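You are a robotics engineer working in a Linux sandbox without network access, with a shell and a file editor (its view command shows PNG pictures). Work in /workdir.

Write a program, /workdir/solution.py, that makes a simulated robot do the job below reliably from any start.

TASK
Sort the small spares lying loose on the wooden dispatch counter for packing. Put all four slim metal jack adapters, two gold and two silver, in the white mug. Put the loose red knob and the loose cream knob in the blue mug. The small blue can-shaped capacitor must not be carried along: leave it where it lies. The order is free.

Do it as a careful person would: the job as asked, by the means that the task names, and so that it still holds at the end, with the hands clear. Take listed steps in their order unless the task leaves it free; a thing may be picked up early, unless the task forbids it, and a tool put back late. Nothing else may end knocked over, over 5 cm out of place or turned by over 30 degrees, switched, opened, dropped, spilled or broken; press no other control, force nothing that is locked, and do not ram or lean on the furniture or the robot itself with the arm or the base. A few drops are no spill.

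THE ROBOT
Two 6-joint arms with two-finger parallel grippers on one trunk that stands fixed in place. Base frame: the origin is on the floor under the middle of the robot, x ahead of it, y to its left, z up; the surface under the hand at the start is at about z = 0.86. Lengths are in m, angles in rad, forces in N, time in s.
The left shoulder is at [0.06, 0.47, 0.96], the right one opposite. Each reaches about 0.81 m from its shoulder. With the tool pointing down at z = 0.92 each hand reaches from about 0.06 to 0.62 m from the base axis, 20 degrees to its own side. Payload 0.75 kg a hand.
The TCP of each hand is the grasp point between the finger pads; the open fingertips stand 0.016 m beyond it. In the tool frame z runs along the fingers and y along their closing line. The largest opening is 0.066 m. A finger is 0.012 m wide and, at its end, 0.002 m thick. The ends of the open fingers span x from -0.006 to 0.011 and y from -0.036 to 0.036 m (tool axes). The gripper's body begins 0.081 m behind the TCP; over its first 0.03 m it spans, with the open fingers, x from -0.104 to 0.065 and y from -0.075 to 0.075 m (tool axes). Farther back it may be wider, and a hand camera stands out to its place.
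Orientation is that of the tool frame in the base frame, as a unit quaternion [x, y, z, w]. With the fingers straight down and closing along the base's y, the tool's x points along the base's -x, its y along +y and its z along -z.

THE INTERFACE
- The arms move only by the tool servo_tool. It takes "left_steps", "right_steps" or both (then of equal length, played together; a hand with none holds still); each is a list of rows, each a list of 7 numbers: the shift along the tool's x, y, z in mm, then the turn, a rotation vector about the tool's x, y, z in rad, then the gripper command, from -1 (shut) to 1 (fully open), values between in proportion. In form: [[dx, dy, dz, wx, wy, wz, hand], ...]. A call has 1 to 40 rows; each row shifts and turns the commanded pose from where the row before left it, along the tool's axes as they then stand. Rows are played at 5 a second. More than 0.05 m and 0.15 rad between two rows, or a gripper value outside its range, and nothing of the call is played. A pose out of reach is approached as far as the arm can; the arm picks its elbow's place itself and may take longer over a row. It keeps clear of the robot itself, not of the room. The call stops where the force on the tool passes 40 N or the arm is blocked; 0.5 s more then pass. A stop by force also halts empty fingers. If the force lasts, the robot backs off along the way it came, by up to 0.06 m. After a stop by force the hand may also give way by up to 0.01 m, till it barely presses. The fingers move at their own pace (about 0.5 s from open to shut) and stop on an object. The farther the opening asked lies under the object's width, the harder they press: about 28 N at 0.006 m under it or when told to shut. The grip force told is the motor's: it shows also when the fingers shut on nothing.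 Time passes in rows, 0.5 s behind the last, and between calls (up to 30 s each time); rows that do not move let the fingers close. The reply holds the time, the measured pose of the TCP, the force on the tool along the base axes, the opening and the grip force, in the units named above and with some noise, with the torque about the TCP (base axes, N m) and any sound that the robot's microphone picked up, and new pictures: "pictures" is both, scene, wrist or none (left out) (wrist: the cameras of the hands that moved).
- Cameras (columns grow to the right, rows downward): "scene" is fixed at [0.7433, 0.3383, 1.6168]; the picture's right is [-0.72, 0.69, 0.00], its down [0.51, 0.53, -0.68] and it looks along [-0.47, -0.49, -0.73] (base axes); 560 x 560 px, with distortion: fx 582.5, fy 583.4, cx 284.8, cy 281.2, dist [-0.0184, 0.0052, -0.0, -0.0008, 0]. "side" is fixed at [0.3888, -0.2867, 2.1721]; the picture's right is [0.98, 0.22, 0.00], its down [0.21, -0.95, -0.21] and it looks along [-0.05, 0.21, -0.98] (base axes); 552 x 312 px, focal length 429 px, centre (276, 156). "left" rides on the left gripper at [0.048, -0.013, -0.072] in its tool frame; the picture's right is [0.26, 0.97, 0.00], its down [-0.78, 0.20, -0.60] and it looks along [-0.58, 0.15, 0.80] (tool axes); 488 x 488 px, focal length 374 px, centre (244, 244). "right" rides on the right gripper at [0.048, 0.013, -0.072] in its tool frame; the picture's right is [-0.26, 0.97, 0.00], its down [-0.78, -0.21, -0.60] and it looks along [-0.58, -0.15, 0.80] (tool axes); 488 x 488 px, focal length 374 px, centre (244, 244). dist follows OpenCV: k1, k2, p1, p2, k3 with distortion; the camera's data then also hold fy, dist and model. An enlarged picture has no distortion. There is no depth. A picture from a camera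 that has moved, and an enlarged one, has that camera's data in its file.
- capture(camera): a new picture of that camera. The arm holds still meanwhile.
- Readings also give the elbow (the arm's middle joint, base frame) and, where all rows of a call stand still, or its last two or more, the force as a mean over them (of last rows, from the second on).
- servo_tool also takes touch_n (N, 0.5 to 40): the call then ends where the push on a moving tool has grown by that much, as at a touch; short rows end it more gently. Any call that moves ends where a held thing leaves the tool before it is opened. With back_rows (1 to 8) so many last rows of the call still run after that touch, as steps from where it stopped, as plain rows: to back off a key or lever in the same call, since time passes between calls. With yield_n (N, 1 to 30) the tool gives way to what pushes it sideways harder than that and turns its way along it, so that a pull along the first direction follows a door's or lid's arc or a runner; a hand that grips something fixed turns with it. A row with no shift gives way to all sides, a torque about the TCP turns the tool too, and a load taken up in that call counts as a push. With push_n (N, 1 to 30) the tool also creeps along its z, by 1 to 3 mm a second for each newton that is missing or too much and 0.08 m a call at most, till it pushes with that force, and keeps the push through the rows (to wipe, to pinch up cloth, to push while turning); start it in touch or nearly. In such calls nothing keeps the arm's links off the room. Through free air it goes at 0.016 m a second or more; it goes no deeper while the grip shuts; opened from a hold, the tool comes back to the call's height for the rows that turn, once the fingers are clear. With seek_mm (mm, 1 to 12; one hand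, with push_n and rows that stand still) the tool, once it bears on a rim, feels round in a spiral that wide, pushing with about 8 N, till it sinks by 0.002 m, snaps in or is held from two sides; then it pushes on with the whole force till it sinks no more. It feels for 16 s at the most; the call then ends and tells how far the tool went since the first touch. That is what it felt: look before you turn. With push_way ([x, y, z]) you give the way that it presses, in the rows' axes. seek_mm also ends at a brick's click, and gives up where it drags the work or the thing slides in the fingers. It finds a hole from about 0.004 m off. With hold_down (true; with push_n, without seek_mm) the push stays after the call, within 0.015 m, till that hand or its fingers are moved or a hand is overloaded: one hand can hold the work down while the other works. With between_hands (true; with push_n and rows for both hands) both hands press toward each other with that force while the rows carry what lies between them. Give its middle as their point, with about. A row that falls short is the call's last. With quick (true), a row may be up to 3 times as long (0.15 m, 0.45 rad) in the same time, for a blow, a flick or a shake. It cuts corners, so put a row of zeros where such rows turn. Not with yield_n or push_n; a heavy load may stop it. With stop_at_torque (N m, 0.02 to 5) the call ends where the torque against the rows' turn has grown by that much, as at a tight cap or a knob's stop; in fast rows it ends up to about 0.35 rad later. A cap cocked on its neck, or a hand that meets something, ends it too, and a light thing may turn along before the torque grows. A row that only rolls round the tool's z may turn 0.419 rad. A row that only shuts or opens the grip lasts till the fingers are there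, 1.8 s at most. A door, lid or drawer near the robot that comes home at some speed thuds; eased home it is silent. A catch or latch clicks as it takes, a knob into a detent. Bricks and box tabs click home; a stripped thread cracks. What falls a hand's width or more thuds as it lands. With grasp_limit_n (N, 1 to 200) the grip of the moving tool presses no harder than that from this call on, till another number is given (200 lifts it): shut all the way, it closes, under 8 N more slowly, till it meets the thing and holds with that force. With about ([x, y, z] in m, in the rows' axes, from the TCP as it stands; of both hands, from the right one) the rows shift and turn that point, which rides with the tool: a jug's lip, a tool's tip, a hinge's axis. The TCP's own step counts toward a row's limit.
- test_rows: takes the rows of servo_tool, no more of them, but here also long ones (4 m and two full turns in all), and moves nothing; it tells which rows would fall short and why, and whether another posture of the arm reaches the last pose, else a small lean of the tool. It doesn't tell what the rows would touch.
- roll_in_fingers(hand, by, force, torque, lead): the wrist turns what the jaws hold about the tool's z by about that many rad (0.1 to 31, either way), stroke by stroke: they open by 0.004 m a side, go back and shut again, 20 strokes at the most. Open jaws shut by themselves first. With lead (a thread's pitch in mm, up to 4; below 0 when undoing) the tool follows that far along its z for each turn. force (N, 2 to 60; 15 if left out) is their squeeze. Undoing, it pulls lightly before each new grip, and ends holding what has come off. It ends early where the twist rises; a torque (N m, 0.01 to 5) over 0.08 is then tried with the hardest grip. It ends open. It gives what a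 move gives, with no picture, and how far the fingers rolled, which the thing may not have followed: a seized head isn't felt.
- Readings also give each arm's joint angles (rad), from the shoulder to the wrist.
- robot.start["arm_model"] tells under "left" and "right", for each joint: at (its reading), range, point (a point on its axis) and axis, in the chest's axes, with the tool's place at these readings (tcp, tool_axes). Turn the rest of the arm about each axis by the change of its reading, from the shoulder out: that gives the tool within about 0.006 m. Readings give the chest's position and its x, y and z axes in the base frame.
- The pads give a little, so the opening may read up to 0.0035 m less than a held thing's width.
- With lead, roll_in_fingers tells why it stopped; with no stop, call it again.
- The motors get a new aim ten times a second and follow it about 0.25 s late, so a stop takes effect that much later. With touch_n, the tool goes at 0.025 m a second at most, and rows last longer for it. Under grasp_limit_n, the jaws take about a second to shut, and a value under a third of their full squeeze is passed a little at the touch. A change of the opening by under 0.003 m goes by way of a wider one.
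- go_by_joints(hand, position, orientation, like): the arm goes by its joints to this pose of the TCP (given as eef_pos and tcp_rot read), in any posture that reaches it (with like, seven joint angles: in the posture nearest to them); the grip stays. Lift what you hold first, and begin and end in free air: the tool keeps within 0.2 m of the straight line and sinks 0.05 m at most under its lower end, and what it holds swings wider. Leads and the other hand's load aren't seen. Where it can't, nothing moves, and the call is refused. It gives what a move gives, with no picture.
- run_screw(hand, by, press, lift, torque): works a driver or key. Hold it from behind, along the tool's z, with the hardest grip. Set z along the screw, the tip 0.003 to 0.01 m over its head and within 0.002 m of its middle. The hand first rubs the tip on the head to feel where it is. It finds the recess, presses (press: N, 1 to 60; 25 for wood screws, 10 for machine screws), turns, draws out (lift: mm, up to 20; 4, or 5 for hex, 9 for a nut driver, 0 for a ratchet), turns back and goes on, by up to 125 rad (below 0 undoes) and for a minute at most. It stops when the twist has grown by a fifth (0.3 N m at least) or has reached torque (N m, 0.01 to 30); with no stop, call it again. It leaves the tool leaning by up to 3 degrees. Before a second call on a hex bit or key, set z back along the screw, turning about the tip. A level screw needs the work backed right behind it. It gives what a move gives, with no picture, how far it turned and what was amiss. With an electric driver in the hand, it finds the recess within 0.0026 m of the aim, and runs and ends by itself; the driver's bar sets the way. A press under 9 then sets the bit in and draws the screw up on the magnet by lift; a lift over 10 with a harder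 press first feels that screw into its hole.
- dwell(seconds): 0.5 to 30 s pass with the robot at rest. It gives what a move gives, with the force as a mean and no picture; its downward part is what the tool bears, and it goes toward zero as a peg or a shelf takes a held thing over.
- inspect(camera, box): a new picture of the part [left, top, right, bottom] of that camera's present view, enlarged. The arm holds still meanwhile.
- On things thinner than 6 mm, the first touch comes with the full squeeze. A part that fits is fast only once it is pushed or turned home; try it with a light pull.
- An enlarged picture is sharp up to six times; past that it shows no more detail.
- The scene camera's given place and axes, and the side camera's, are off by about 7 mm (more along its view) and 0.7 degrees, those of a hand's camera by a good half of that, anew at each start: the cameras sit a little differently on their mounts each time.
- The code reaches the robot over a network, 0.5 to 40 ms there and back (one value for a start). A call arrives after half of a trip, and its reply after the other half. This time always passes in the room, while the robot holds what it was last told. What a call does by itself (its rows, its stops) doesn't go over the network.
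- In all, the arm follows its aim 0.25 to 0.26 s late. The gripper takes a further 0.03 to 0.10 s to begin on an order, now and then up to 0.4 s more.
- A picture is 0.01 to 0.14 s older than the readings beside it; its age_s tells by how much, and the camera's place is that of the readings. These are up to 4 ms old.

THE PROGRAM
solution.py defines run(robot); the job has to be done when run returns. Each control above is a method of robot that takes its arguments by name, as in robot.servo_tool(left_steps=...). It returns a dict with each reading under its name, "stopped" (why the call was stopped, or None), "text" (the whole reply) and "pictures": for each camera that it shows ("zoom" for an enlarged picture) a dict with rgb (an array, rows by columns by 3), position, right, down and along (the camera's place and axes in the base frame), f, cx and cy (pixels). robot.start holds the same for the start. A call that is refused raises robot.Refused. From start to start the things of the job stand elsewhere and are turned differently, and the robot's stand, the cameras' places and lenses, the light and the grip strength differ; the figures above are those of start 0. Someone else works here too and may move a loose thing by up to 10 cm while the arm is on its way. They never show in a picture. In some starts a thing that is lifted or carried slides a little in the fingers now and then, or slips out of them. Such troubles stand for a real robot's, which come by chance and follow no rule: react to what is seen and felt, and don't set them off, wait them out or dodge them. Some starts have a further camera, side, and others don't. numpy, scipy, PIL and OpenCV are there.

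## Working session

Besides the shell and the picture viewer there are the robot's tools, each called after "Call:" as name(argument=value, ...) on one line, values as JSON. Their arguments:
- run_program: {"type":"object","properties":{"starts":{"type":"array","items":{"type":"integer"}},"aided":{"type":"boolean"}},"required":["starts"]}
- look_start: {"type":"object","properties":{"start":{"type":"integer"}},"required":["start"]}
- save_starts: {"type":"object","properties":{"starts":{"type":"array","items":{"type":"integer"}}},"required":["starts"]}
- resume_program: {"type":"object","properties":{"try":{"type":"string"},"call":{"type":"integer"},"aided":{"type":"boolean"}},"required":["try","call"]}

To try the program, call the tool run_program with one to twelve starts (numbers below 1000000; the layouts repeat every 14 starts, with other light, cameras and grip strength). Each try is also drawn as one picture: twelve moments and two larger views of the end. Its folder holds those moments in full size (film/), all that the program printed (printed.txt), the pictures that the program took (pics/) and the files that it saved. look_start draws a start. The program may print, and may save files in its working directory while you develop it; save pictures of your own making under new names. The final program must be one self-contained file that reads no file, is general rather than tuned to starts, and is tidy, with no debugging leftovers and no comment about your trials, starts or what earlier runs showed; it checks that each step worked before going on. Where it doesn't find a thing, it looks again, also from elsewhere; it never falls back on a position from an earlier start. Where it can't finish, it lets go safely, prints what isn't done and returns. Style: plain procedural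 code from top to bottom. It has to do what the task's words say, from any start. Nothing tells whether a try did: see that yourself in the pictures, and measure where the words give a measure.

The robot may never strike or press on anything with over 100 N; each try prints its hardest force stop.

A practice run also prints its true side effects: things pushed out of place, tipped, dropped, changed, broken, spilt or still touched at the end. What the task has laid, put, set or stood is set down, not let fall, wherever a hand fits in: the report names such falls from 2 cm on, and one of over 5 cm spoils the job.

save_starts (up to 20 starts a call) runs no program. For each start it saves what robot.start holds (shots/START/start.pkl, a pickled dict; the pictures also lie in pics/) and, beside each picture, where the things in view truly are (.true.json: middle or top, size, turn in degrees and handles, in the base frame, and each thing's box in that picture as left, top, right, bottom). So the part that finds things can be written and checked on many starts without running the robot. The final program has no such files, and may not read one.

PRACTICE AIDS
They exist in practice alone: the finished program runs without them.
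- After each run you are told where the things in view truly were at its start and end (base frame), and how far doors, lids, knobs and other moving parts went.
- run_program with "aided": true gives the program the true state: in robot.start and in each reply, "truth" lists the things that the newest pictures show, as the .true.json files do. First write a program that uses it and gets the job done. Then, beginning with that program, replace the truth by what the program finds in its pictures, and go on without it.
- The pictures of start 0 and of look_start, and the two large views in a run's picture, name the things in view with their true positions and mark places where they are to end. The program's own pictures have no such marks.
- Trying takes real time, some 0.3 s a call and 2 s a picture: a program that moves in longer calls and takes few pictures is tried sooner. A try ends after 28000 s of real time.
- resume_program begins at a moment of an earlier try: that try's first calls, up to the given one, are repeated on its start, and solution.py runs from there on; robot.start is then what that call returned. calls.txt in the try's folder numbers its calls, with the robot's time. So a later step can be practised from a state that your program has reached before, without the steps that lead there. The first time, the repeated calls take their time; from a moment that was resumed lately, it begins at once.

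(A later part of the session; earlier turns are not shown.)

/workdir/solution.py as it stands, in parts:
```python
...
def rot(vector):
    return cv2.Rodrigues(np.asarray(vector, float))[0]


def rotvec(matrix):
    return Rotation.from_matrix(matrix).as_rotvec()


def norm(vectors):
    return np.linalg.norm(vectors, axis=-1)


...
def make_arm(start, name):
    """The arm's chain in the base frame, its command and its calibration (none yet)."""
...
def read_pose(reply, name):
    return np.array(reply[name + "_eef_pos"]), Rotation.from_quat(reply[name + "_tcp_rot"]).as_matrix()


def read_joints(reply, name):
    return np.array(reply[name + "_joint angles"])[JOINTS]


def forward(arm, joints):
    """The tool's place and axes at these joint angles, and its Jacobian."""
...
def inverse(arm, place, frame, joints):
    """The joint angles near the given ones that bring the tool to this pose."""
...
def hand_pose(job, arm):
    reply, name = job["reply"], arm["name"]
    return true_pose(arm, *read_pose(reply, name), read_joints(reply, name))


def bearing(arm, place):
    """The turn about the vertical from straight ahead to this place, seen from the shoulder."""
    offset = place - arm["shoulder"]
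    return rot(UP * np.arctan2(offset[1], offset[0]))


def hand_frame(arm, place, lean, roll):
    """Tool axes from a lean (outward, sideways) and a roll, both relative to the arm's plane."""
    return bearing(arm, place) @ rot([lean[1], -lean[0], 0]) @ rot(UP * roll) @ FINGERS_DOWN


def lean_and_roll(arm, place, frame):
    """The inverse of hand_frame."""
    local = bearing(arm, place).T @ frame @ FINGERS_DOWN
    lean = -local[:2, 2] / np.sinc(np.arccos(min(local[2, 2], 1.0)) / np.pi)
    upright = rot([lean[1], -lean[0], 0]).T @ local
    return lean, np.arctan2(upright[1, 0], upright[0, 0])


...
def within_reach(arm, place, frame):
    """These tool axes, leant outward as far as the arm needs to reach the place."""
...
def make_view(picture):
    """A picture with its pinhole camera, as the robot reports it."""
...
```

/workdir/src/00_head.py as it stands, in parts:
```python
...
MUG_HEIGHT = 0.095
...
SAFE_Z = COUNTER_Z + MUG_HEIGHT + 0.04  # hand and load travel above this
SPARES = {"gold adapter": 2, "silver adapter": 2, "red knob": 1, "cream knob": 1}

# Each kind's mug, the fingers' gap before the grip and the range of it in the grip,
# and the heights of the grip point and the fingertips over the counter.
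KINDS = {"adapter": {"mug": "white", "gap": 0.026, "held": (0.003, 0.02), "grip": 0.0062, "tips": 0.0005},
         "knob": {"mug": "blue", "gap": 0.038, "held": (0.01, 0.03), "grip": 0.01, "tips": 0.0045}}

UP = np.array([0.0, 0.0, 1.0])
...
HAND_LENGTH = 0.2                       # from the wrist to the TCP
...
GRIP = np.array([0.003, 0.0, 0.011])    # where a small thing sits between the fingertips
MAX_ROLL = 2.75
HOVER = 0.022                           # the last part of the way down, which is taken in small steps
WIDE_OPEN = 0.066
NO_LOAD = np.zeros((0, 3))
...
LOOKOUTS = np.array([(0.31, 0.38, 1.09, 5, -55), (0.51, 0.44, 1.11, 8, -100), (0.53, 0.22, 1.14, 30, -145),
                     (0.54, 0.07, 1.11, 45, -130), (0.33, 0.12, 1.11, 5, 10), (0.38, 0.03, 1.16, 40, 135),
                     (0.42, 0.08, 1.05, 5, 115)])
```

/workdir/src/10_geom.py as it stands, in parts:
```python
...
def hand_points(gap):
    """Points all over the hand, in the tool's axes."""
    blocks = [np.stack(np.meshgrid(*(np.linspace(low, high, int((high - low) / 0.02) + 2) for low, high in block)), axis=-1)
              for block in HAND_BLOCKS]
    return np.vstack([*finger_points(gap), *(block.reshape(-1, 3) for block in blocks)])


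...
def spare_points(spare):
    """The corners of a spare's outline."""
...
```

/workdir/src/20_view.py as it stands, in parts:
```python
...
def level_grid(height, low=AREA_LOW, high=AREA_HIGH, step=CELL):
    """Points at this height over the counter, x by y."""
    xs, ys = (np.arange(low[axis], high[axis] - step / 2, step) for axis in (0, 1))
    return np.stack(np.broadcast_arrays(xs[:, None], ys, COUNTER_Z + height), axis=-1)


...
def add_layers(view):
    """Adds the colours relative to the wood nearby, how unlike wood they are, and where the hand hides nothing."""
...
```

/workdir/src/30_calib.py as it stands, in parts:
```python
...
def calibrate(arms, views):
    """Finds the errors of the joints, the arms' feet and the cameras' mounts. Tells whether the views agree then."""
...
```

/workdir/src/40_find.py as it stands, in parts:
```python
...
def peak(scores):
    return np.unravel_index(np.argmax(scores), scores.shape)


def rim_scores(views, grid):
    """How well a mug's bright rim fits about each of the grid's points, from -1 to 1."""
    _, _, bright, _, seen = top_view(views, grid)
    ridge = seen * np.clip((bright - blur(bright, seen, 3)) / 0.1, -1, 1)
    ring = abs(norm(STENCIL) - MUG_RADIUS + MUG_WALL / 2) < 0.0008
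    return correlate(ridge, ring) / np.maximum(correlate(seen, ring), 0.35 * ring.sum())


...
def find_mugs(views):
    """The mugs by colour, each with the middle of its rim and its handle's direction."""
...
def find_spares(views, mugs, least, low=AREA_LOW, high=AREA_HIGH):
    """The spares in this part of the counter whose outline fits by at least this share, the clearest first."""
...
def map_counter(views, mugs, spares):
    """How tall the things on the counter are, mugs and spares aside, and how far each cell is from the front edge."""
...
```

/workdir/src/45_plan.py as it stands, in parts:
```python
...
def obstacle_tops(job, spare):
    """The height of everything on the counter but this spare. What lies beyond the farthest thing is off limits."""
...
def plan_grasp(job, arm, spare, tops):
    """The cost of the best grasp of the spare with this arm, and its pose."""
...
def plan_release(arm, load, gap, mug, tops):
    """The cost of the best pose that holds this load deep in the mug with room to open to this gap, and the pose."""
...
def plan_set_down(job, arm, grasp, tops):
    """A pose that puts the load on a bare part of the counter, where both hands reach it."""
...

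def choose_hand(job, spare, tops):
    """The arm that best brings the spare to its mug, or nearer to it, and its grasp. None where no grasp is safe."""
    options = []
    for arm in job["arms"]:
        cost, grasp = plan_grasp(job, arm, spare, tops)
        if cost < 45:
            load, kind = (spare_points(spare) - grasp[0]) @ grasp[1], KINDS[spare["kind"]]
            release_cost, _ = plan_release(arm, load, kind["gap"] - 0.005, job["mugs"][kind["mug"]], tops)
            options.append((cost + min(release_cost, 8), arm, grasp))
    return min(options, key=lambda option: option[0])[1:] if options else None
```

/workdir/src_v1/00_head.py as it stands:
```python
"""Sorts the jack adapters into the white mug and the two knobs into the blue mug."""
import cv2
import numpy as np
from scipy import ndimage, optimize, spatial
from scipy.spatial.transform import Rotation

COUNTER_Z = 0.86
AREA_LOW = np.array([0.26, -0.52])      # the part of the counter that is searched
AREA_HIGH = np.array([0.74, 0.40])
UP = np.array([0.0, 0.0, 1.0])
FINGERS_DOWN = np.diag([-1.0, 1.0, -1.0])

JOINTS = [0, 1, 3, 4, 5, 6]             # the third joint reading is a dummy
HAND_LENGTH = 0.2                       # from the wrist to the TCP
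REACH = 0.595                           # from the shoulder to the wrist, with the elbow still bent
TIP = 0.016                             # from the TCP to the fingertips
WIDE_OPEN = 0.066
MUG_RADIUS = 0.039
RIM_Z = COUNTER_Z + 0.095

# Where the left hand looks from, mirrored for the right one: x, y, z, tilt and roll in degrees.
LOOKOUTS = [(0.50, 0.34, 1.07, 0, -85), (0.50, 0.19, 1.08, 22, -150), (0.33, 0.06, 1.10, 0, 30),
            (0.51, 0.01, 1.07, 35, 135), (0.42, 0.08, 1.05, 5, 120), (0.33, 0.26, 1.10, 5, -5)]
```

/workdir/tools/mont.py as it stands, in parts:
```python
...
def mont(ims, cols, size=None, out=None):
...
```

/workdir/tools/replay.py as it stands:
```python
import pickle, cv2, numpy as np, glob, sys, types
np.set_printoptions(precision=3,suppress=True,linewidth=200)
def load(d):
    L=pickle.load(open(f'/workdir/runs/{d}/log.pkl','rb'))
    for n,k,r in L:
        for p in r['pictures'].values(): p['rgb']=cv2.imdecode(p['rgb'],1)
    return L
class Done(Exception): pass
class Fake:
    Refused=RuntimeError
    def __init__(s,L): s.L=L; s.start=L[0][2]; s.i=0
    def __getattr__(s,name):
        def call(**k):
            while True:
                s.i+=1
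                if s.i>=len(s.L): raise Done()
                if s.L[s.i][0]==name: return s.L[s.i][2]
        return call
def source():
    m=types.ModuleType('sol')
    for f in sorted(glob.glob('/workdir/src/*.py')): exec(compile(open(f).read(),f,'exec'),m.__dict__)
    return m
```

View /workdir/view/a.png

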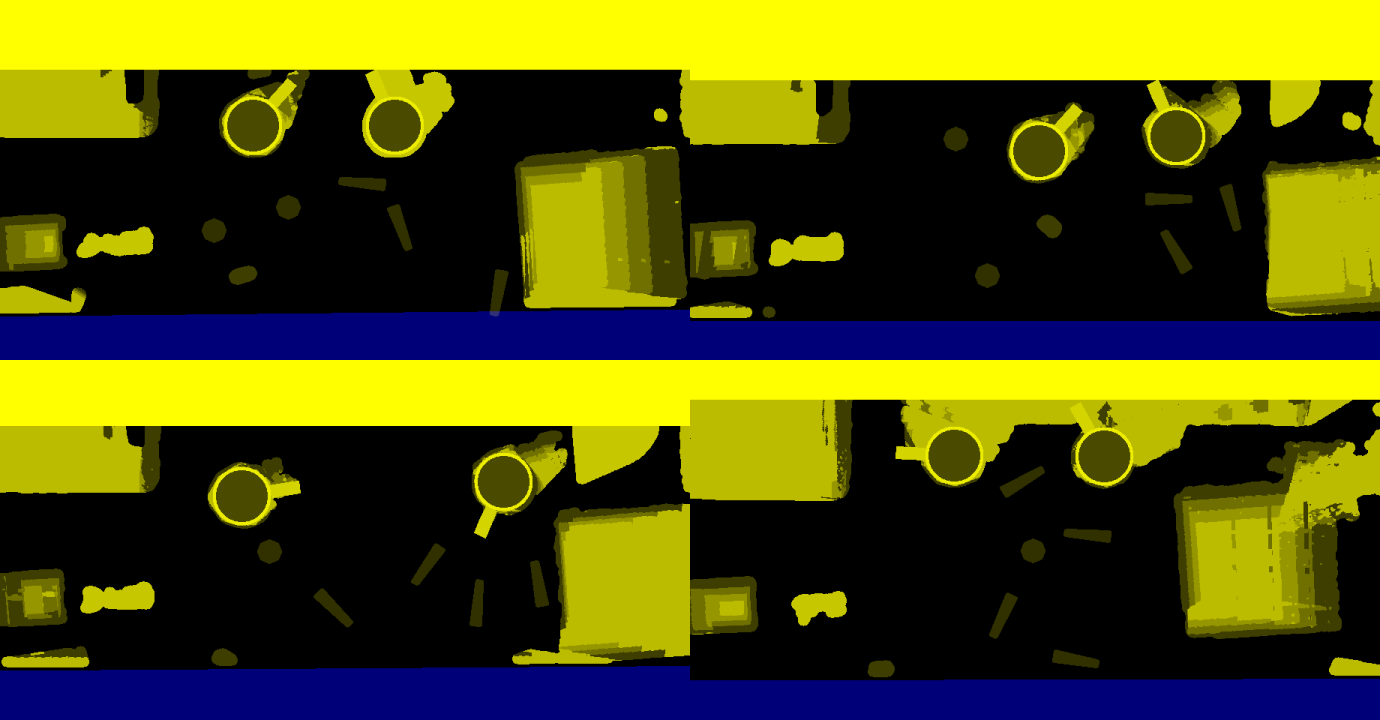

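```bash
cd /workdir && python3 - <<'EOF'
s=open('/workdir/src/45_plan.py').read()
a=s.index('def choose_hand')
s=s[:a]+'''def plan_move(job, spare, tops):
    """The best arm for the spare, its grasp and its pose in the mug, or None where there is no safe way.

    The pose in the mug is None where the spare is better passed on to the other hand.
    """
    kind, options = KINDS[spare["kind"]], []
    for arm, other in (job["arms"], job["arms"][::-1]):
        cost, grasp = plan_grasp(job, arm, spare, tops)
        if cost < MAX_COST:
            task = (spare_points(spare) - grasp[0]) @ grasp[1], kind["loose"], job["mugs"][kind["mug"]], tops
            own_cost, release = plan_release(arm, *task)
            options += [(cost + own_cost, arm, grasp, release), (cost + plan_release(other, *task)[0] + 4, arm, grasp, None)]
    options = [option for option in options if option[0] < MAX_COST]
    return min(options, key=lambda option: option[0])[1:] if options else None


'''
open('/workdir/src/45_plan.py','w').write(s)
s=open('/workdir/src/00_head.py').read()
s=s.replace('''# Each kind's mug, the fingers' gap before the grip and the range of it in the grip,
# and the heights of the grip point and the fingertips over the counter.
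KINDS = {"adapter": {"mug": "white", "gap": 0.026, "held": (0.003, 0.02), "grip": 0.0062, "tips": 0.0005},
         "knob": {"mug": "blue", "gap": 0.038, "held": (0.01, 0.03), "grip": 0.01, "tips": 0.0045}}''','''# Each kind's mug; the fingers' gap before, in and after the grip; the grip point's and the fingertips' heights.
KINDS = {"adapter": {"mug": "white", "gap": 0.026, "held": (0.003, 0.02), "loose": 0.022, "grip": 0.0062, "tips": 0.0005},
         "knob": {"mug": "blue", "gap": 0.038, "held": (0.01, 0.03), "loose": 0.032, "grip": 0.01, "tips": 0.0045}}''')
s=s.replace('MAX_ROLL = 2.75\n','MAX_ROLL = 2.75\nMAX_COST = 45                           # dearer plans would run into something\n')
open('/workdir/src/00_head.py','w').write(s)
EOF
cat > src/50_move.py <<'EOF'
# ---------------------------------------------------------------- moving

def follow(job, arm, poses, speed=0.2, rest=0):
    """Takes the hand from where it is through these true poses. Tells whether nothing stopped it."""
    grip = float(np.clip(2 * arm["gap"] / WIDE_OPEN - 1, -1, 1))
    (place, frame), joints, rows = read_pose(job["reply"], arm), read_joints(job["reply"], arm), []
    for true_place, true_frame in poses:
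        joints = inverse(arm, true_place - arm["error"][6:9], true_frame, joints)
        goal, goal_frame, _ = forward(arm, joints - arm["error"][:6])
        turn = rotvec(frame.T @ goal_frame)
        count = int(max(norm(goal - place) / (speed / 5), norm(turn) / 0.148)) + 1
        for _ in range(count):
            rows.append([*(1000 * (goal - place) @ frame / count).tolist(), *(turn / count).tolist(), grip])
            frame = frame @ rot(turn / count)
        place = goal
    rows += [[0, 0, 0, 0, 0, 0, grip]] * rest
    for first in range(0, len(rows), 40):
        job["reply"] = job["robot"].servo_tool(**{arm["name"] + "_steps": rows[first:first + 40]})
        if job["reply"]["stopped"]:
            return False
    return True


def set_gap(job, arm, gap):
    arm["gap"] = gap
    follow(job, arm, [], rest=4)


def read_gap(job, arm):
    return job["reply"][arm["name"] + "_finger_gap"]


def take_view(job, arm):
    job["reply"] = job["robot"].capture(camera=arm["name"])
    view = make_view(arm, job["reply"])
    if "wood" in arm:
        add_layers(view)
    return view


def line(arm, start, goal):
    """Poses along a straight line, all in reach, that roll the way round which the wrist allows."""
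    (lean0, roll0), (lean1, roll1) = lean_and_roll(arm, *start), lean_and_roll(arm, *goal)
    swing = rotvec(bearing(arm, start[0]).T @ bearing(arm, goal[0]))[2]
    count = int(max(norm(goal[0] - start[0]) / 0.03, norm([roll1 - roll0 + swing, *(lean1 - lean0)]) / 0.125)) + 1
    poses = []
    for share in np.arange(1, count + 1) / count:
        place = start[0] + share * (goal[0] - start[0])
        frame = hand_frame(arm, place, lean0 + share * (lean1 - lean0), roll0 + share * (roll1 - roll0))
        poses.append((place, within_reach(arm, place, frame)))
    return poses


def above(arm, place, frame):
    """The pose over this one at which the hand and its load pass over everything on the counter."""
    points = np.vstack([hand_points(arm["gap"]), arm["load"]])
    for _ in range(3):
        place = np.r_[place[:2], max(place[2], SAFE_Z - (points @ frame[2]).min())]
        frame = within_reach(arm, place, frame)
    return place, frame


def lift(job, arm):
    """Raises the hand straight up to the travelling height. Tells whether it got there."""
    for _ in range(4):
        pose = hand_pose(job["reply"], arm)
        top = above(arm, *pose)
        if top[0][2] - pose[0][2] < 0.012:
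            return True
        follow(job, arm, line(arm, pose, (top[0] + 0.012 * UP, top[1])), speed=0.1)
    return False


def travel(job, arm, place, frame, around=None):
    """Goes over the things on the counter to, or to above, this pose. It passes in front of the place `around`."""
    if not lift(job, arm):
        return False
    poses = line(arm, hand_pose(job["reply"], arm), above(arm, place, frame))
    if around is not None:
        for point, _ in poses[:-1]:
            if abs(point[1] - around[1]) < 0.085:
                point[0] = min(point[0], around[0] - np.sqrt(0.085 ** 2 - (point[1] - around[1]) ** 2))
    return follow(job, arm, [above(arm, *pose) for pose in poses], rest=1)


def lower(job, arm, place, frame, height):
    """Comes down to this height over the pose."""
    return follow(job, arm, line(arm, hand_pose(job["reply"], arm), (place + height * UP, frame)), speed=0.1)


def settle(job, arm, place):
    """Takes the last of the way down in small steps, each made up for the arm's lag. Tells whether it got there.

    The wrist takes up what is amiss sideways, so that shoulder and elbow keep moving one way against their friction.
    """
    for _ in range(10):
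        now, frame = hand_pose(job["reply"], arm)
        aside, over = norm((place - now)[:2]), now[2] - place[2]
        if aside < 0.0015 and abs(over) < 0.001:
            return True
        step = np.r_[(place - now)[:2], -min(over, 0.012 if aside < 0.003 else 0.002)]
        swing = step - UP * (step @ frame[:, 2]) / frame[2, 2]
        if not follow(job, arm, [(now + step, rot(np.cross(frame[:, 2], swing) / HAND_LENGTH) @ frame)], speed=0.04):
            return False
    return norm(place - hand_pose(job["reply"], arm)[0]) < 0.004


def park(job, arm):
    place = np.array([0.27, 0.5 * arm["side"], 1.04])
    if norm((hand_pose(job["reply"], arm)[0] - place)[:2]) > 0.05:
        travel(job, arm, place, hand_frame(arm, place, (0, 0), 0))


def make_room(job, arm):
    for other in job["arms"]:
        if other is not arm:
            park(job, other)


EOF
cat > src/60_job.py <<'EOF'
# ---------------------------------------------------------------- the job

def survey(job, number):
    """Looks over the counter, from other places each time, and maps it. Tells whether both mugs were found."""
    views, angle = [], 2.4 * number
    shift = min(number, 1) * np.array([-0.015, 0.04 * np.cos(angle), 0, 0, 12 * np.sin(angle)])
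    for arm in job["arms"]:
        make_room(job, arm)
        arm["gap"] = WIDE_OPEN
        for x, y, z, tilt, roll in LOOKOUTS + shift:
            place = np.array([x, y * arm["side"], z])
            travel(job, arm, place, hand_frame(arm, place, (np.radians(tilt), 0), np.radians(roll) * arm["side"]))
            views.append(take_view(job, arm))
    job["calibrated"] = job["calibrated"] or calibrate(job["arms"], views)
    job["mugs"] = find_mugs(views) if job["calibrated"] else {}
    if len(job["mugs"]) < 2:
        return False
    job["spares"] = [spare for spare in find_spares(views, job["mugs"], 0.45)
                     if spare["score"] > 0.62 or number > 1 and job["to do"][spare["name"]] > 0]
    job["heights"], job["inland"] = map_counter(views, job["mugs"], job["spares"])
    return True


def still_there(job, arm, spare):
    """Whether the hand's camera shows the spare where it was found."""
    seen = find_spares([take_view(job, arm)], job["mugs"], 0.3, spare["place"] - 0.08, spare["place"] + 0.08)
    return any(norm(other["place"] - spare["place"]) < 0.006 for other in seen)


def holds(job, arm, spare):
    low, high = KINDS[spare["kind"]]["held"]
    return arm["gap"] == 0 and low < read_gap(job, arm) < high


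def let_go(job, arm, gap):
    set_gap(job, arm, gap)
    arm["load"] = NO_LOAD
    lift(job, arm)


def pick_up(job, arm, spare, grasp):
    """Grips the spare and lifts it. Tells whether the hand has it."""
    arm["gap"] = gap = KINDS[spare["kind"]]["gap"]
    if (travel(job, arm, *grasp) and (still_there(job, arm, spare) or True) and lower(job, arm, *grasp, HOVER)
            and (still_there(job, arm, spare) or True) and settle(job, arm, grasp[0])):
        set_gap(job, arm, 0)
    if holds(job, arm, spare):
        place, frame = hand_pose(job["reply"], arm)
        arm["load"] = (spare_points(spare) - place) @ frame
        lift(job, arm)
    if holds(job, arm, spare):
        return True
    job["failed grasps"].append(grasp)
    let_go(job, arm, gap)
    return False


def check_mug(job, arm, mug):
    """How far the hand's camera shows the mug's rim from where it was found. None where it isn't there."""
    grid = level_grid(MUG_HEIGHT, mug["place"] - 0.06, mug["place"] + 0.06)
    scores = rim_scores([take_view(job, arm)], grid) * (norm(grid - mug["place"]) < 0.008)
    return grid[peak(scores)] - mug["place"] if scores.max() > 0.4 else None


def put_in(job, arm, spare, release):
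    """Lowers the spare into its mug and opens the fingers there. Tells whether it was in them until then."""
    kind = KINDS[spare["kind"]]
    mug = job["mugs"][kind["mug"]]
    wrong = next(other for other in job["mugs"].values() if other is not mug)
    if not (travel(job, arm, *release, around=wrong["place"]) and holds(job, arm, spare)):
        return False
    shift = check_mug(job, arm, mug)
    if shift is None:
        return False
    mug["place"], place = mug["place"] + shift, release[0] + shift
    if not (lower(job, arm, place, release[1], 2 * HOVER) and settle(job, arm, place) and holds(job, arm, spare)):
        return False
    let_go(job, arm, kind["loose"])
    return True


def look_into(job, arm, mug):
    roll = np.copysign(2.6, lean_and_roll(arm, *hand_pose(job["reply"], arm))[1])
    arm["gap"] = WIDE_OPEN
    travel(job, arm, mug["place"], hand_frame(arm, mug["place"], (0.55, -0.27 * np.sign(roll)), roll))
    return take_view(job, arm)


def set_down(job, arm, spare, grasp, tops):
    place, frame = plan_set_down(job, arm, grasp, tops)
    if travel(job, arm, place, frame) and lower(job, arm, place, frame, HOVER):
        settle(job, arm, place)
    let_go(job, arm, KINDS[spare["kind"]]["gap"])


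def sort_spare(job, spare):
    tops = obstacle_tops(job, spare)
    plan = plan_move(job, spare, tops)
    if plan is None:
        return True
    arm, grasp, release = plan
    make_room(job, arm)
    if not pick_up(job, arm, spare, grasp):
        return False
    job["spares"] = [other for other in job["spares"] if other is not spare]
    if release and put_in(job, arm, spare, release):
        look_into(job, arm, job["mugs"][KINDS[spare["kind"]]["mug"]])
        job["to do"][spare["name"]] -= 1
        return True
    if holds(job, arm, spare):
        set_down(job, arm, spare, grasp, tops)
    else:
        let_go(job, arm, 0.02)
    return False


def run(robot):
    job = {"robot": robot, "reply": robot.start, "arms": [make_arm(robot.start, name) for name in ("left", "right")],
           "calibrated": False, "to do": dict(SPARES), "failed grasps": []}
    for number in range(4):
        if survey(job, number):
            if not job["spares"]:
                break
            for spare in job["spares"]:
                if not sort_spare(job, spare):
                    break
    for arm in job["arms"]:
        park(job, arm)
    print(job["to do"])
EOF
cat > tools/devwrap.py <<'EOF'


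import pickle as _pickle, time as _time, traceback as _tb
_run = run
_OUT = []
def _say(*a):
    _OUT.append('[%d t=%s] ' % (len(_SPY.log) - 1, _SPY.log[-1][2].get('time_s')) + ' '.join(str(x) for x in a))
class _Spy:
    def __init__(self, robot):
        self._r = robot; self.start = robot.start; self.Refused = robot.Refused
        self.log = [('start', {}, self._pack(robot.start))]
    def _pack(self, r):
        r = dict(r); r['pictures'] = {k: dict(p, rgb=cv2.imencode('.png', np.asarray(p['rgb']))[1]) for k, p in r.get('pictures', {}).items()}
        return r
    def __getattr__(self, name):
        def call(**k):
            r = getattr(self._r, name)(**k); self.log.append((name, k, self._pack(r)))
            extra = [l for l in r['text'].split('\n') if not l.startswith(('left_', 'right_', 'time_s', 'left joints', 'right joints', 'truth', 'chest', 'taken')) and 'times; it has' not in l]
            if extra: _say('   TEXT', extra)
            return r
        return call
def _mm(v): return None if v is None else (np.asarray(v) * 1000).round(1)
def _ang(arm, p): return None if p is None else np.degrees(np.hstack(lean_and_roll(arm, *p))).round().astype(int)
def _sp(s): return '%s(%d,%d,%d)%.2f' % (s['name'].split()[0], *(s['place'][:2] * 1000).round(), np.degrees(np.arctan2(s['way'][1], s['way'][0])), s['score'])
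def _wrap(name, show):
    if name not in globals(): return
    f = globals()[name]
    def g(*a, **k):
        n = len(_SPY.log); r = f(*a, **k); _say(name, show(r, len(_SPY.log) - n, *a)); return r
    globals()[name] = g
_wrap('find_spares', lambda r, n, *a: ' '.join(_sp(s) for s in r))
_wrap('find_mugs', lambda r, n, *a: {c: (_mm(m['place'][:2]).tolist(), round(np.degrees(np.arctan2(m['handle'][1], m['handle'][0])))) for c, m in r.items()})
_wrap('calibrate', lambda r, n, arms, v: (r, _pickle.dump([(a['error'], a['wood']) for a in arms], open('cal.pkl', 'wb'))))
_wrap('plan_move', lambda r, n, job, s, t: r and '%s %s grasp %s release %s' % (_sp(s), r[0]['name'], _ang(r[0], r[1]), _ang(r[0], r[2])))
_wrap('settle', lambda r, n, job, arm, p, *a: '%s n=%d err %s' % (r, n, _mm(hand_pose(job['reply'], arm)[0] - p)))
_wrap('pick_up', lambda r, n, job, arm, *a: (r, read_gap(job, arm)))
_wrap('check_mug', lambda r, n, *a: _mm(r))
for _n in ('put_in', 'still_there', 'set_down', 'arrived', 'report'): _wrap(_n, lambda r, n, *a: r)
def run(robot):
    global _SPY
    np.set_printoptions(precision=4, suppress=True, linewidth=200)
    _SPY = _Spy(robot); t = _time.time()
    try:
        _run(_SPY)
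    except Exception:
        print(_tb.format_exc()); raise
    finally:
        _pickle.dump(_SPY.log, open('log.pkl', 'wb'))
        _say('real', round(_time.time() - t), 'cpu', round(_time.process_time()))
        open('dev.txt', 'w').write('\n'.join(_OUT) + '\n')
EOF
cat > tools/build.sh <<'EOF'
#!/bin/bash
cd /workdir; cat src/*.py > solution.py; [ "$1" = dev ] && cat tools/devwrap.py >> solution.py; python3 -m py_compile solution.py; rm -rf __pycache__; wc -l solution.py
EOF
chmod +x tools/build.sh; tools/build.sh dev
python3 - <<'EOF'
import sys; sys.path.insert(0,'/workdir/tools')
from replay import *
S=source(); L=load('006_start28')
print([ (n,list(r.keys())) for n,k,r in L if n=='inspect'][0])
for nm in ('left','right'):
  arm=S.make_arm(L[0][2],nm); p=np.array([.56,0,1.0])
  for roll in (2.6,-2.6):
    f=S.hand_frame(arm,p,(0.55,-0.27*np.sign(roll)),roll); print(nm,roll,S.bearing(arm,p).T@f@[0.048,-0.013*arm['side'],-0.072], S.lean_and_roll(arm,p,f))
print(arm['limits'])
EOF
```

```text
874 solution.py
('inspect', ['stopped', 'text', '1.99 times; it has an f, cx and cy of its own', 'truth', 'pictures'])
left 2.6 [0.003 0.009 0.087] (array([ 0.55, -0.27]), np.float64(2.6))
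left -2.6 [-0.01   0.014  0.086] (array([0.55, 0.27]), np.float64(-2.6))
right 2.6 [-0.01  -0.014  0.086] (array([ 0.55, -0.27]), np.float64(2.6))
right -2.6 [ 0.003 -0.009  0.087] (array([0.55, 0.27]), np.float64(-2.6))
[[-3.054 -1.815  0.035 -3.054 -1.833 -3.054]
 [ 3.054  1.222  3.107  3.054  2.199  3.054]]
```

```bash
cd /workdir && python3 - <<'EOF'
s=open('/workdir/src/50_move.py').read()
s=s.replace('''    job["reply"] = job["robot"].capture(camera=arm["name"])
    view = make_view(arm, job["reply"])
''','''    view = make_view(arm, {**job["reply"], **job["robot"].capture(camera=arm["name"])})
''')
open('/workdir/src/50_move.py','w').write(s)
EOF
tools/build.sh dev; wc -l src/*
```

```text
873 solution.py
   48 src/00_head.py
  145 src/10_geom.py
   95 src/20_view.py
   58 src/30_calib.py
  120 src/40_find.py
  110 src/45_plan.py
  118 src/50_move.py
  129 src/60_job.py
  823 total
```

Call:
run_program(starts=[42,50], aided=true)

```text
start 42: the program ran to its end; ended at 329 s after 200 calls; force stops 0; side effects: none; picture: runs/007_start42/film.png
truly, at the start (base frame, m): jack adapter middle [0.43, -0.134, 0.866], turned -72.0 degrees; mug middle [0.584, -0.12, 0.907], turned 27.0 degrees; jack adapter middle [0.49, -0.082, 0.866], turned 175.0 degrees; jack adapter middle [0.343, -0.263, 0.866], turned -100.0 degrees; jack adapter middle [0.33, -0.041, 0.866], turned 46.0 degrees; spare knob middle [0.459, 0.014, 0.869], turned -90.0 degrees; mug middle [0.58, 0.047, 0.907], turned -45.0 degrees; spare knob middle [0.428, 0.113, 0.869], turned -27.0 degrees; capacitor middle [0.365, 0.083, 0.869], turned 17.0 degrees; rubber stamp middle [0.41, 0.23, 0.896], turned 90.0 degrees; ink pad middle [0.41, 0.37, 0.866], turned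 93.0 degrees; tape box middle [0.43, -0.388, 0.87], turned 94.0 degrees; scale tare button middle [0.584, 0.25, 0.909], slid to -0.0 (shut 0.0, open 0.004)
truly, at the end (base frame, m): jack adapter middle [0.563, -0.124, 0.873], turned -71.0 degrees; mug middle [0.584, -0.12, 0.907], turned 27.0 degrees; jack adapter middle [0.567, -0.14, 0.873], turned -88.0 degrees; jack adapter middle [0.557, -0.118, 0.883], turned -82.0 degrees; jack adapter middle [0.572, -0.131, 0.882], turned -86.0 degrees; spare knob middle [0.581, 0.046, 0.876], turned -114.0 degrees; mug middle [0.58, 0.047, 0.907], turned -45.0 degrees; spare knob middle [0.551, 0.054, 0.878], turned 151.0 degrees; capacitor middle [0.365, 0.083, 0.869], turned 17.0 degrees; tape box middle [0.43, -0.388, 0.87], turned 94.0 degrees; ink pad middle [0.41, 0.37, 0.866], turned 93.0 degrees; compact disc case middle [0.43, -0.67, 0.865], turned 100.0 degrees; wrapper power switch middle [0.537, -0.56, 0.899], turned to -0.0 degrees (shut 0.0, open 38.0); wrapper seal button middle [0.546, -0.62, 0.903], slid to -0.0 (shut 0.0, open 0.004); rubber stamp middle [0.41, 0.23, 0.896], turned 90.0 degrees; scale tare button middle [0.584, 0.25, 0.909], slid to -0.0 (shut 0.0, open 0.004)
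truly, parts that move: scale tare button slides from 0 (shut) to 4 (open) mm: -0 at the start, -0 to -0 on the way, -0 at the end; top label drawer slides from 0 (shut) to 368 (open) mm: 0 at the start, 0 to 0 on the way, 0 at the end; rewinder feed reel turns from 0 (shut) to 360 (open) degrees: 0 at the start, 0 to 0 on the way, 0 at the end; wrapper seal button slides from 0 (shut) to 4 (open) mm: -0 at the start, -0 to -0 on the way, -0 at the end; rewinder crank turns from 0 (shut) to 360 (open) degrees: 0 at the start, 0 to 0 on the way, 0 at the end; top shirt drawer slides from 0 (shut) to 368 (open) mm: 0 at the start, 0 to 0 on the way, 0 at the end; shrink wrapper hood turns from 0 (shut) to 70 (open) degrees: -0 at the start, -0 to -0 on the way, -0 at the end; mailer cupboard door turns from 0 (shut) to 105 (open) degrees: 0 at the start, 0 to 0 on the way, 0 at the end
{'gold adapter': 0, 'silver adapter': 0, 'red knob': 0, 'cream knob': 0}

start 50: the program ran to its end; ended at 549 s after 324 calls; force stops 0; side effects: none; picture: runs/007_start50/film.png
truly, at the start (base frame, m): jack adapter middle [0.579, -0.041, 0.866], turned 29.0 degrees; mug middle [0.613, -0.168, 0.907], turned -90.0 degrees; jack adapter middle [0.507, -0.125, 0.866], turned 177.0 degrees; jack adapter middle [0.34, -0.114, 0.866], turned -9.0 degrees; jack adapter middle [0.397, -0.013, 0.866], turned -114.0 degrees; spare knob middle [0.486, -0.055, 0.869], turned 163.0 degrees; mug middle [0.613, 0.068, 0.907], turned 90.0 degrees; spare knob middle [0.471, 0.113, 0.869], turned -141.0 degrees; capacitor middle [0.326, 0.14, 0.869], turned 178.0 degrees; rubber stamp middle [0.41, 0.23, 0.896], turned 90.0 degrees; ink pad middle [0.41, 0.37,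 0.866], turned 93.0 degrees; tape box middle [0.473, -0.347, 0.87], turned 94.0 degrees; scale tare button middle [0.584, 0.25, 0.909], slid to -0.0 (shut 0.0, open 0.004)
truly, at the end (base frame, m): jack adapter middle [0.6, -0.152, 0.877], turned -176.0 degrees; mug middle [0.613, -0.168, 0.907], turned -90.0 degrees; jack adapter middle [0.612, -0.168, 0.887], turned 93.0 degrees; jack adapter middle [0.613, -0.155, 0.873], turned -53.0 degrees; jack adapter middle [0.611, -0.145, 0.882], turned -20.0 degrees; spare knob middle [0.628, 0.037, 0.876], turned 179.0 degrees; mug middle [0.613, 0.068, 0.907], turned 90.0 degrees; spare knob middle [0.603, 0.066, 0.878], turned 175.0 degrees; capacitor middle [0.326, 0.14, 0.869], turned 178.0 degrees; ink pad middle [0.41, 0.37, 0.866], turned 93.0 degrees; dispatch card middle [0.41, 0.65, 0.86], turned 90.0 degrees; compact disc case middle [0.43, -0.67, 0.865], turned 100.0 degrees; tape box middle [0.473, -0.347, 0.87], turned 94.0 degrees; wrapper power switch middle [0.537, -0.56, 0.899], turned to -0.0 degrees (shut 0.0, open 38.0); wrapper seal button middle [0.546, -0.62, 0.903], slid to -0.0 (shut 0.0, open 0.004); rubber stamp middle [0.41, 0.23, 0.896], turned 90.0 degrees
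truly, parts that move: scale tare button slides from 0 (shut) to 4 (open) mm: -0 at the start, -0 to -0 on the way, -0 at the end; wrapper power switch turns from 0 (shut) to 38 (open) degrees: -0 at the start, -0 to -0 on the way, -0 at the end; wrapper seal button slides from 0 (shut) to 4 (open) mm: -0 at the start, -0 to -0 on the way, -0 at the end; rewinder feed reel turns from 0 (shut) to 360 (open) degrees: 0 at the start, 0 to 0 on the way, 0 at the end; rewinder crank turns from 0 (shut) to 360 (open) degrees: 0 at the start, 0 to 0 on the way, 0 at the end; shrink wrapper hood turns from 0 (shut) to 70 (open) degrees: -0 at the start, -0 to -0 on the way, -0 at the end; top shirt drawer slides from 0 (shut) to 368 (open) mm: 0 at the start, 0 to 0 on the way, 0 at the end
{'gold adapter': 0, 'silver adapter': 0, 'red knob': 0, 'cream knob': 0}
```

```bash
cd /workdir
cat runs/007_start50/dev.txt | cut -c1-220
```

```text
[30 t=None] calibrate (np.True_, None)
[30 t=None] find_mugs {'blue': ([613.0, 47.0], 87), 'white': ([611.0, -153.0], -90)}
[30 t=None] find_spares gold(343,-102,-100)0.88 gold(571,-31,-59)0.85 silver(506,-144,85)0.83 silver(412,-23,155)0.81 red(485,-58,0)0.80 cream(471,110,0)0.78
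[30 t=None] plan_move gold(343,-102,-100)0.88 right grasp [ 0  0 27] release [35  0  0]
[32 t=None] find_spares gold(344,-101,-100)0.90
[32 t=None] still_there True
[34 t=None] find_spares gold(343,-102,-95)0.89
[34 t=None] still_there True
[38 t=70.7] settle True n=4 err [0.  0.7 0. ]
[40 t=74.8] pick_up (True, 0.0115)
[42 t=None] check_mug [ 5. -1.  0.]
[52 t=86.5] settle True n=9 err [-0.5  0.2  0.4]
[54 t=89.8] put_in True
[56 t=None] plan_move gold(571,-31,-59)0.85 right grasp [ 25  -8 -83] release [  30   10 -150]
[58 t=None] find_spares gold(572,-34,-59)0.96
[58 t=None] still_there True
[60 t=None] find_spares gold(571,-31,-50)0.73
[60 t=None] still_there True
[62 t=107.7] settle True n=2 err [-0.2 -0.2 -0.5]
[64 t=111.9] pick_up (True, 0.0114)
[66 t=None] check_mug [-2.  1.  0.]
[76 t=123.5] settle True n=9 err [-0.9 -0.1 -0.3]
[78 t=126.9] put_in True
[80 t=None] plan_move silver(506,-144,85)0.83 right grasp [19 10 50] release [  30   10 -150]
[82 t=None] find_spares 
[82 t=None] still_there False
[84 t=None] find_spares silver(506,-150,85)0.80 silver(508,-104,-90)0.43
[84 t=None] still_there True
[88 t=142.1] settle True n=4 err [0.5 0.6 0.7]
[91 t=147.1] pick_up (True, 0.0113)
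[93 t=None] check_mug None
[93 t=None] put_in False
[98 t=165.8] settle True n=3 err [-0.6  0.2 -0.7]
[100 t=170.3] set_down None
[130 t=None] find_mugs {'blue': ([613.0, 46.0], 87), 'white': ([612.0, -153.0], -93)}
[130 t=None] find_spares silver(411,-23,155)0.83 red(486,-58,0)0.79 cream(471,110,0)0.79 silver(396,49,105)0.78
[130 t=None] plan_move silver(411,-23,155)0.83 right grasp [  0   0 -77] release [35  0  0]
[132 t=None] find_spares silver(413,-24,155)0.79 red(481,-58,0)0.62
[132 t=None] still_there True
[134 t=None] find_spares red(477,-56,0)0.56 silver(388,-75,150)0.47
[134 t=None] still_there False
[137 t=234.1] settle True n=3 err [ 0.3 -0.2 -0.5]
[140 t=240.1] pick_up (False, 0.0261)
[170 t=None] find_mugs {'blue': ([613.0, 46.0], 87), 'white': ([611.0, -154.0], -90)}
[170 t=None] find_spares silver(397,-92,155)0.83 red(485,-59,0)0.81 silver(396,49,105)0.80 cream(471,110,0)0.79
[170 t=None] plan_move silver(397,-92,155)0.83 right grasp [  0   0 -73] release [35  0  0]
[172 t=None] find_spares silver(397,-92,155)0.80
[172 t=None] still_there True
[174 t=None] find_spares silver(397,-93,155)0.84
[174 t=None] still_there True
[176 t=302.9] settle True n=2 err [ 0.5  0.7 -0.6]
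[178 t=307.0] pick_up (True, 0.0117)
[180 t=None] check_mug [5. 0. 0.]
[188 t=317.3] settle True n=7 err [ 0.3 -0.8 -0.6]
[190 t=320.6] put_in True
[192 t=None] plan_move red(485,-59,0)0.81 left grasp [ 28  -1 -10] release [45  0  0]
[195 t=None] find_spares 
[195 t=None] still_there False
[197 t=None] find_spares red(484,-56,0)0.79
[197 t=None] still_there True
[200 t=344.0] settle True n=3 err [ 0.2 -0.4 -0.3]
[203 t=349.2] pick_up (True, 0.0181)
[205 t=None] check_mug [2. 1. 0.]
[216 t=360.8] settle True n=10 err [-0.  -0.6 -0.3]
[218 t=364.1] put_in True
[220 t=None] plan_move silver(396,49,105)0.80 right grasp [13 15 48] release [ 30 -10 150]
[223 t=None] find_spares cream(470,108,0)0.45
[223 t=None] still_there False
[225 t=None] find_spares silver(398,44,105)0.71
[225 t=None] still_there True
[228 t=388.1] settle True n=3 err [ 0.3 -0.2  0. ]
[231 t=393.1] pick_up (True, 0.0116)
[233 t=None] check_mug None
[233 t=None] put_in False
[238 t=404.4] settle True n=3 err [ 0.5 -1.2 -0.3]
[240 t=409.0] set_down None
[270 t=None] find_mugs {'blue': ([613.0, 46.0], 84), 'white': ([611.0, -153.0], -93)}
[270 t=None] find_spares cream(471,110,0)0.79 silver(380,6,105)0.78
[270 t=None] plan_move cream(471,110,0)0.79 left grasp [0 0 1] release [45  0  0]
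[273 t=None] find_spares cream(472,110,0)0.98
[273 t=None] still_there True
[275 t=None] find_spares cream(470,111,0)0.95
[275 t=None] still_there True
[278 t=476.2] settle True n=3 err [ 0.7  0.  -0.2]
[281 t=481.3] pick_up (True, 0.0186)
[283 t=None] check_mug [2. 1. 0.]
[293 t=492.0] settle True n=9 err [ 0.5 -0.7  0.1]
[295 t=495.7] put_in True
[297 t=None] plan_move silver(380,6,105)0.78 right grasp [ 0  0 49] release [ 30 -10 150]
[300 t=None] find_spares silver(381,6,105)0.69
[300 t=None] still_there True
[302 t=None] find_spares silver(382,3,105)0.69
[302 t=None] still_there True
[307 t=522.0] settle True n=5 err [0.5 0.5 0.4]
[309 t=526.0] pick_up (True, 0.0114)
[311 t=None] check_mug [1. 1. 0.]
[318 t=535.7] settle True n=6 err [ 0.3 -0.5 -0.9]
[320 t=539.4] put_in True
[324 t=548.8] real 1239 cpu 35
```

View /workdir/runs/007_start50/film.png

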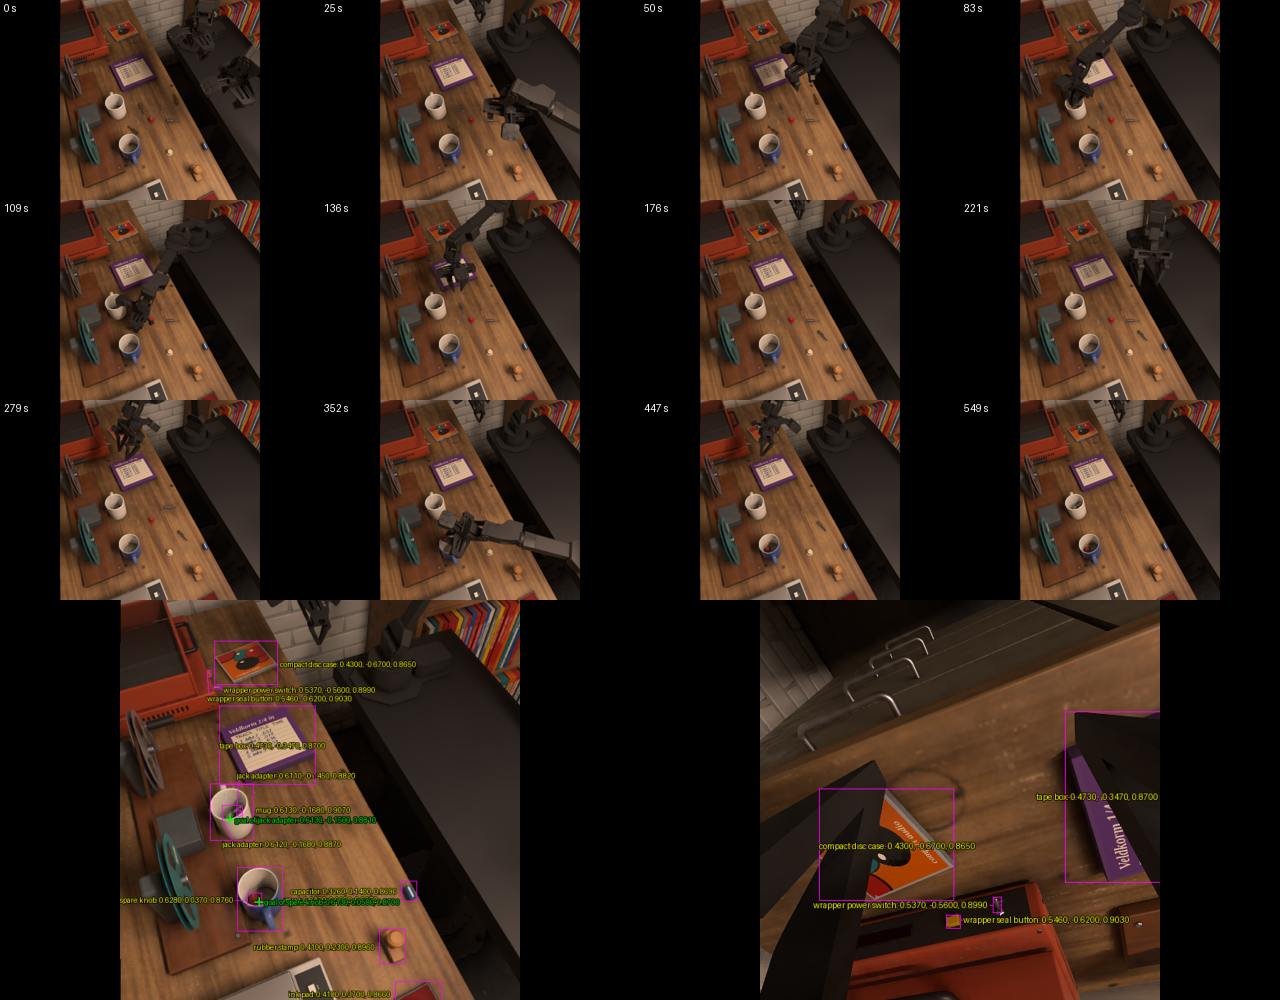

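```bash
cd /workdir && cat > tools/calls.py <<'EOF'
import sys; sys.path.insert(0,'/workdir/tools')
from replay import *; from mont import mont
# calls.py run cols size call...
L=load(sys.argv[1]); ims=[]
for c in sys.argv[4:]:
    for p in L[int(c)][2]['pictures'].values():
        im=(255*(p['rgb']/255.)**0.75).astype('u1'); cv2.putText(im,c,(4,24),0,0.9,(255,255,0),2); ims.append(im)
mont(ims,int(sys.argv[2]),(int(sys.argv[3]),)*2,'view/a.png')
EOF
python3 tools/calls.py 007_start50 5 290 82 84 195 223 134 42 93 233 205 66 55 79 191 219 296; grep -E 'still|check|real' runs/007_start42/dev.txt | cut -d' ' -f1,3- | tr '\n' ' '
```

```text
[32 still_there True [34 still_there False [41 check_mug [ 2. -1.  0.] [54 still_there False [56 still_there True [63 check_mug [ 0. -1.  0.] [78 still_there True [80 still_there True [87 check_mug [0. 1. 0.] [106 still_there True [108 still_there True [116 check_mug [0. 0. 0.] [128 still_there True [130 still_there True [138 check_mug [1. 0. 0.] [149 still_there True [151 still_there True [158 check_mug [ 0. -1.  0.] [200 real 648 cpu 23 
```

View /workdir/view/a.png

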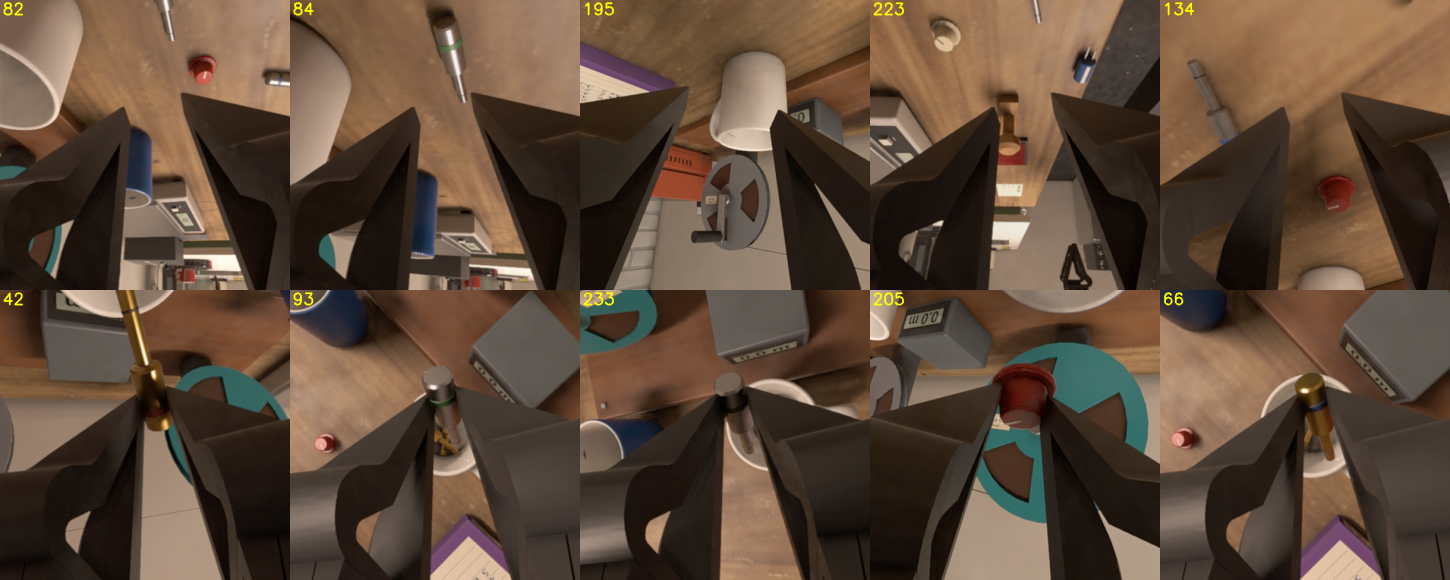

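```bash
cd /workdir && cat > tools/t_in.py <<'EOF'
import sys,re; sys.path.insert(0,'/workdir/tools')
from replay import *; from mont import mont
S=source(); ims=[]
for d in sys.argv[1:]:
    L=load(d)
    for l in open(f'runs/{d}/dev.txt'):
        if 'put_in True' in l:
            c=int(l[1:].split()[0])
            while L[c][0]!='capture': c+=1
            for p in L[c][2]['pictures'].values():
                im=(255*(p['rgb']/255.)**0.75).astype('u1'); cv2.putText(im,str(c),(4,24),0,0.9,(255,255,0),2); ims.append(im)
mont(ims,4,(360,360),'view/a.png')
EOF
python3 tools/t_in.py 007_start42 007_start50
```

```text
(no output)
```

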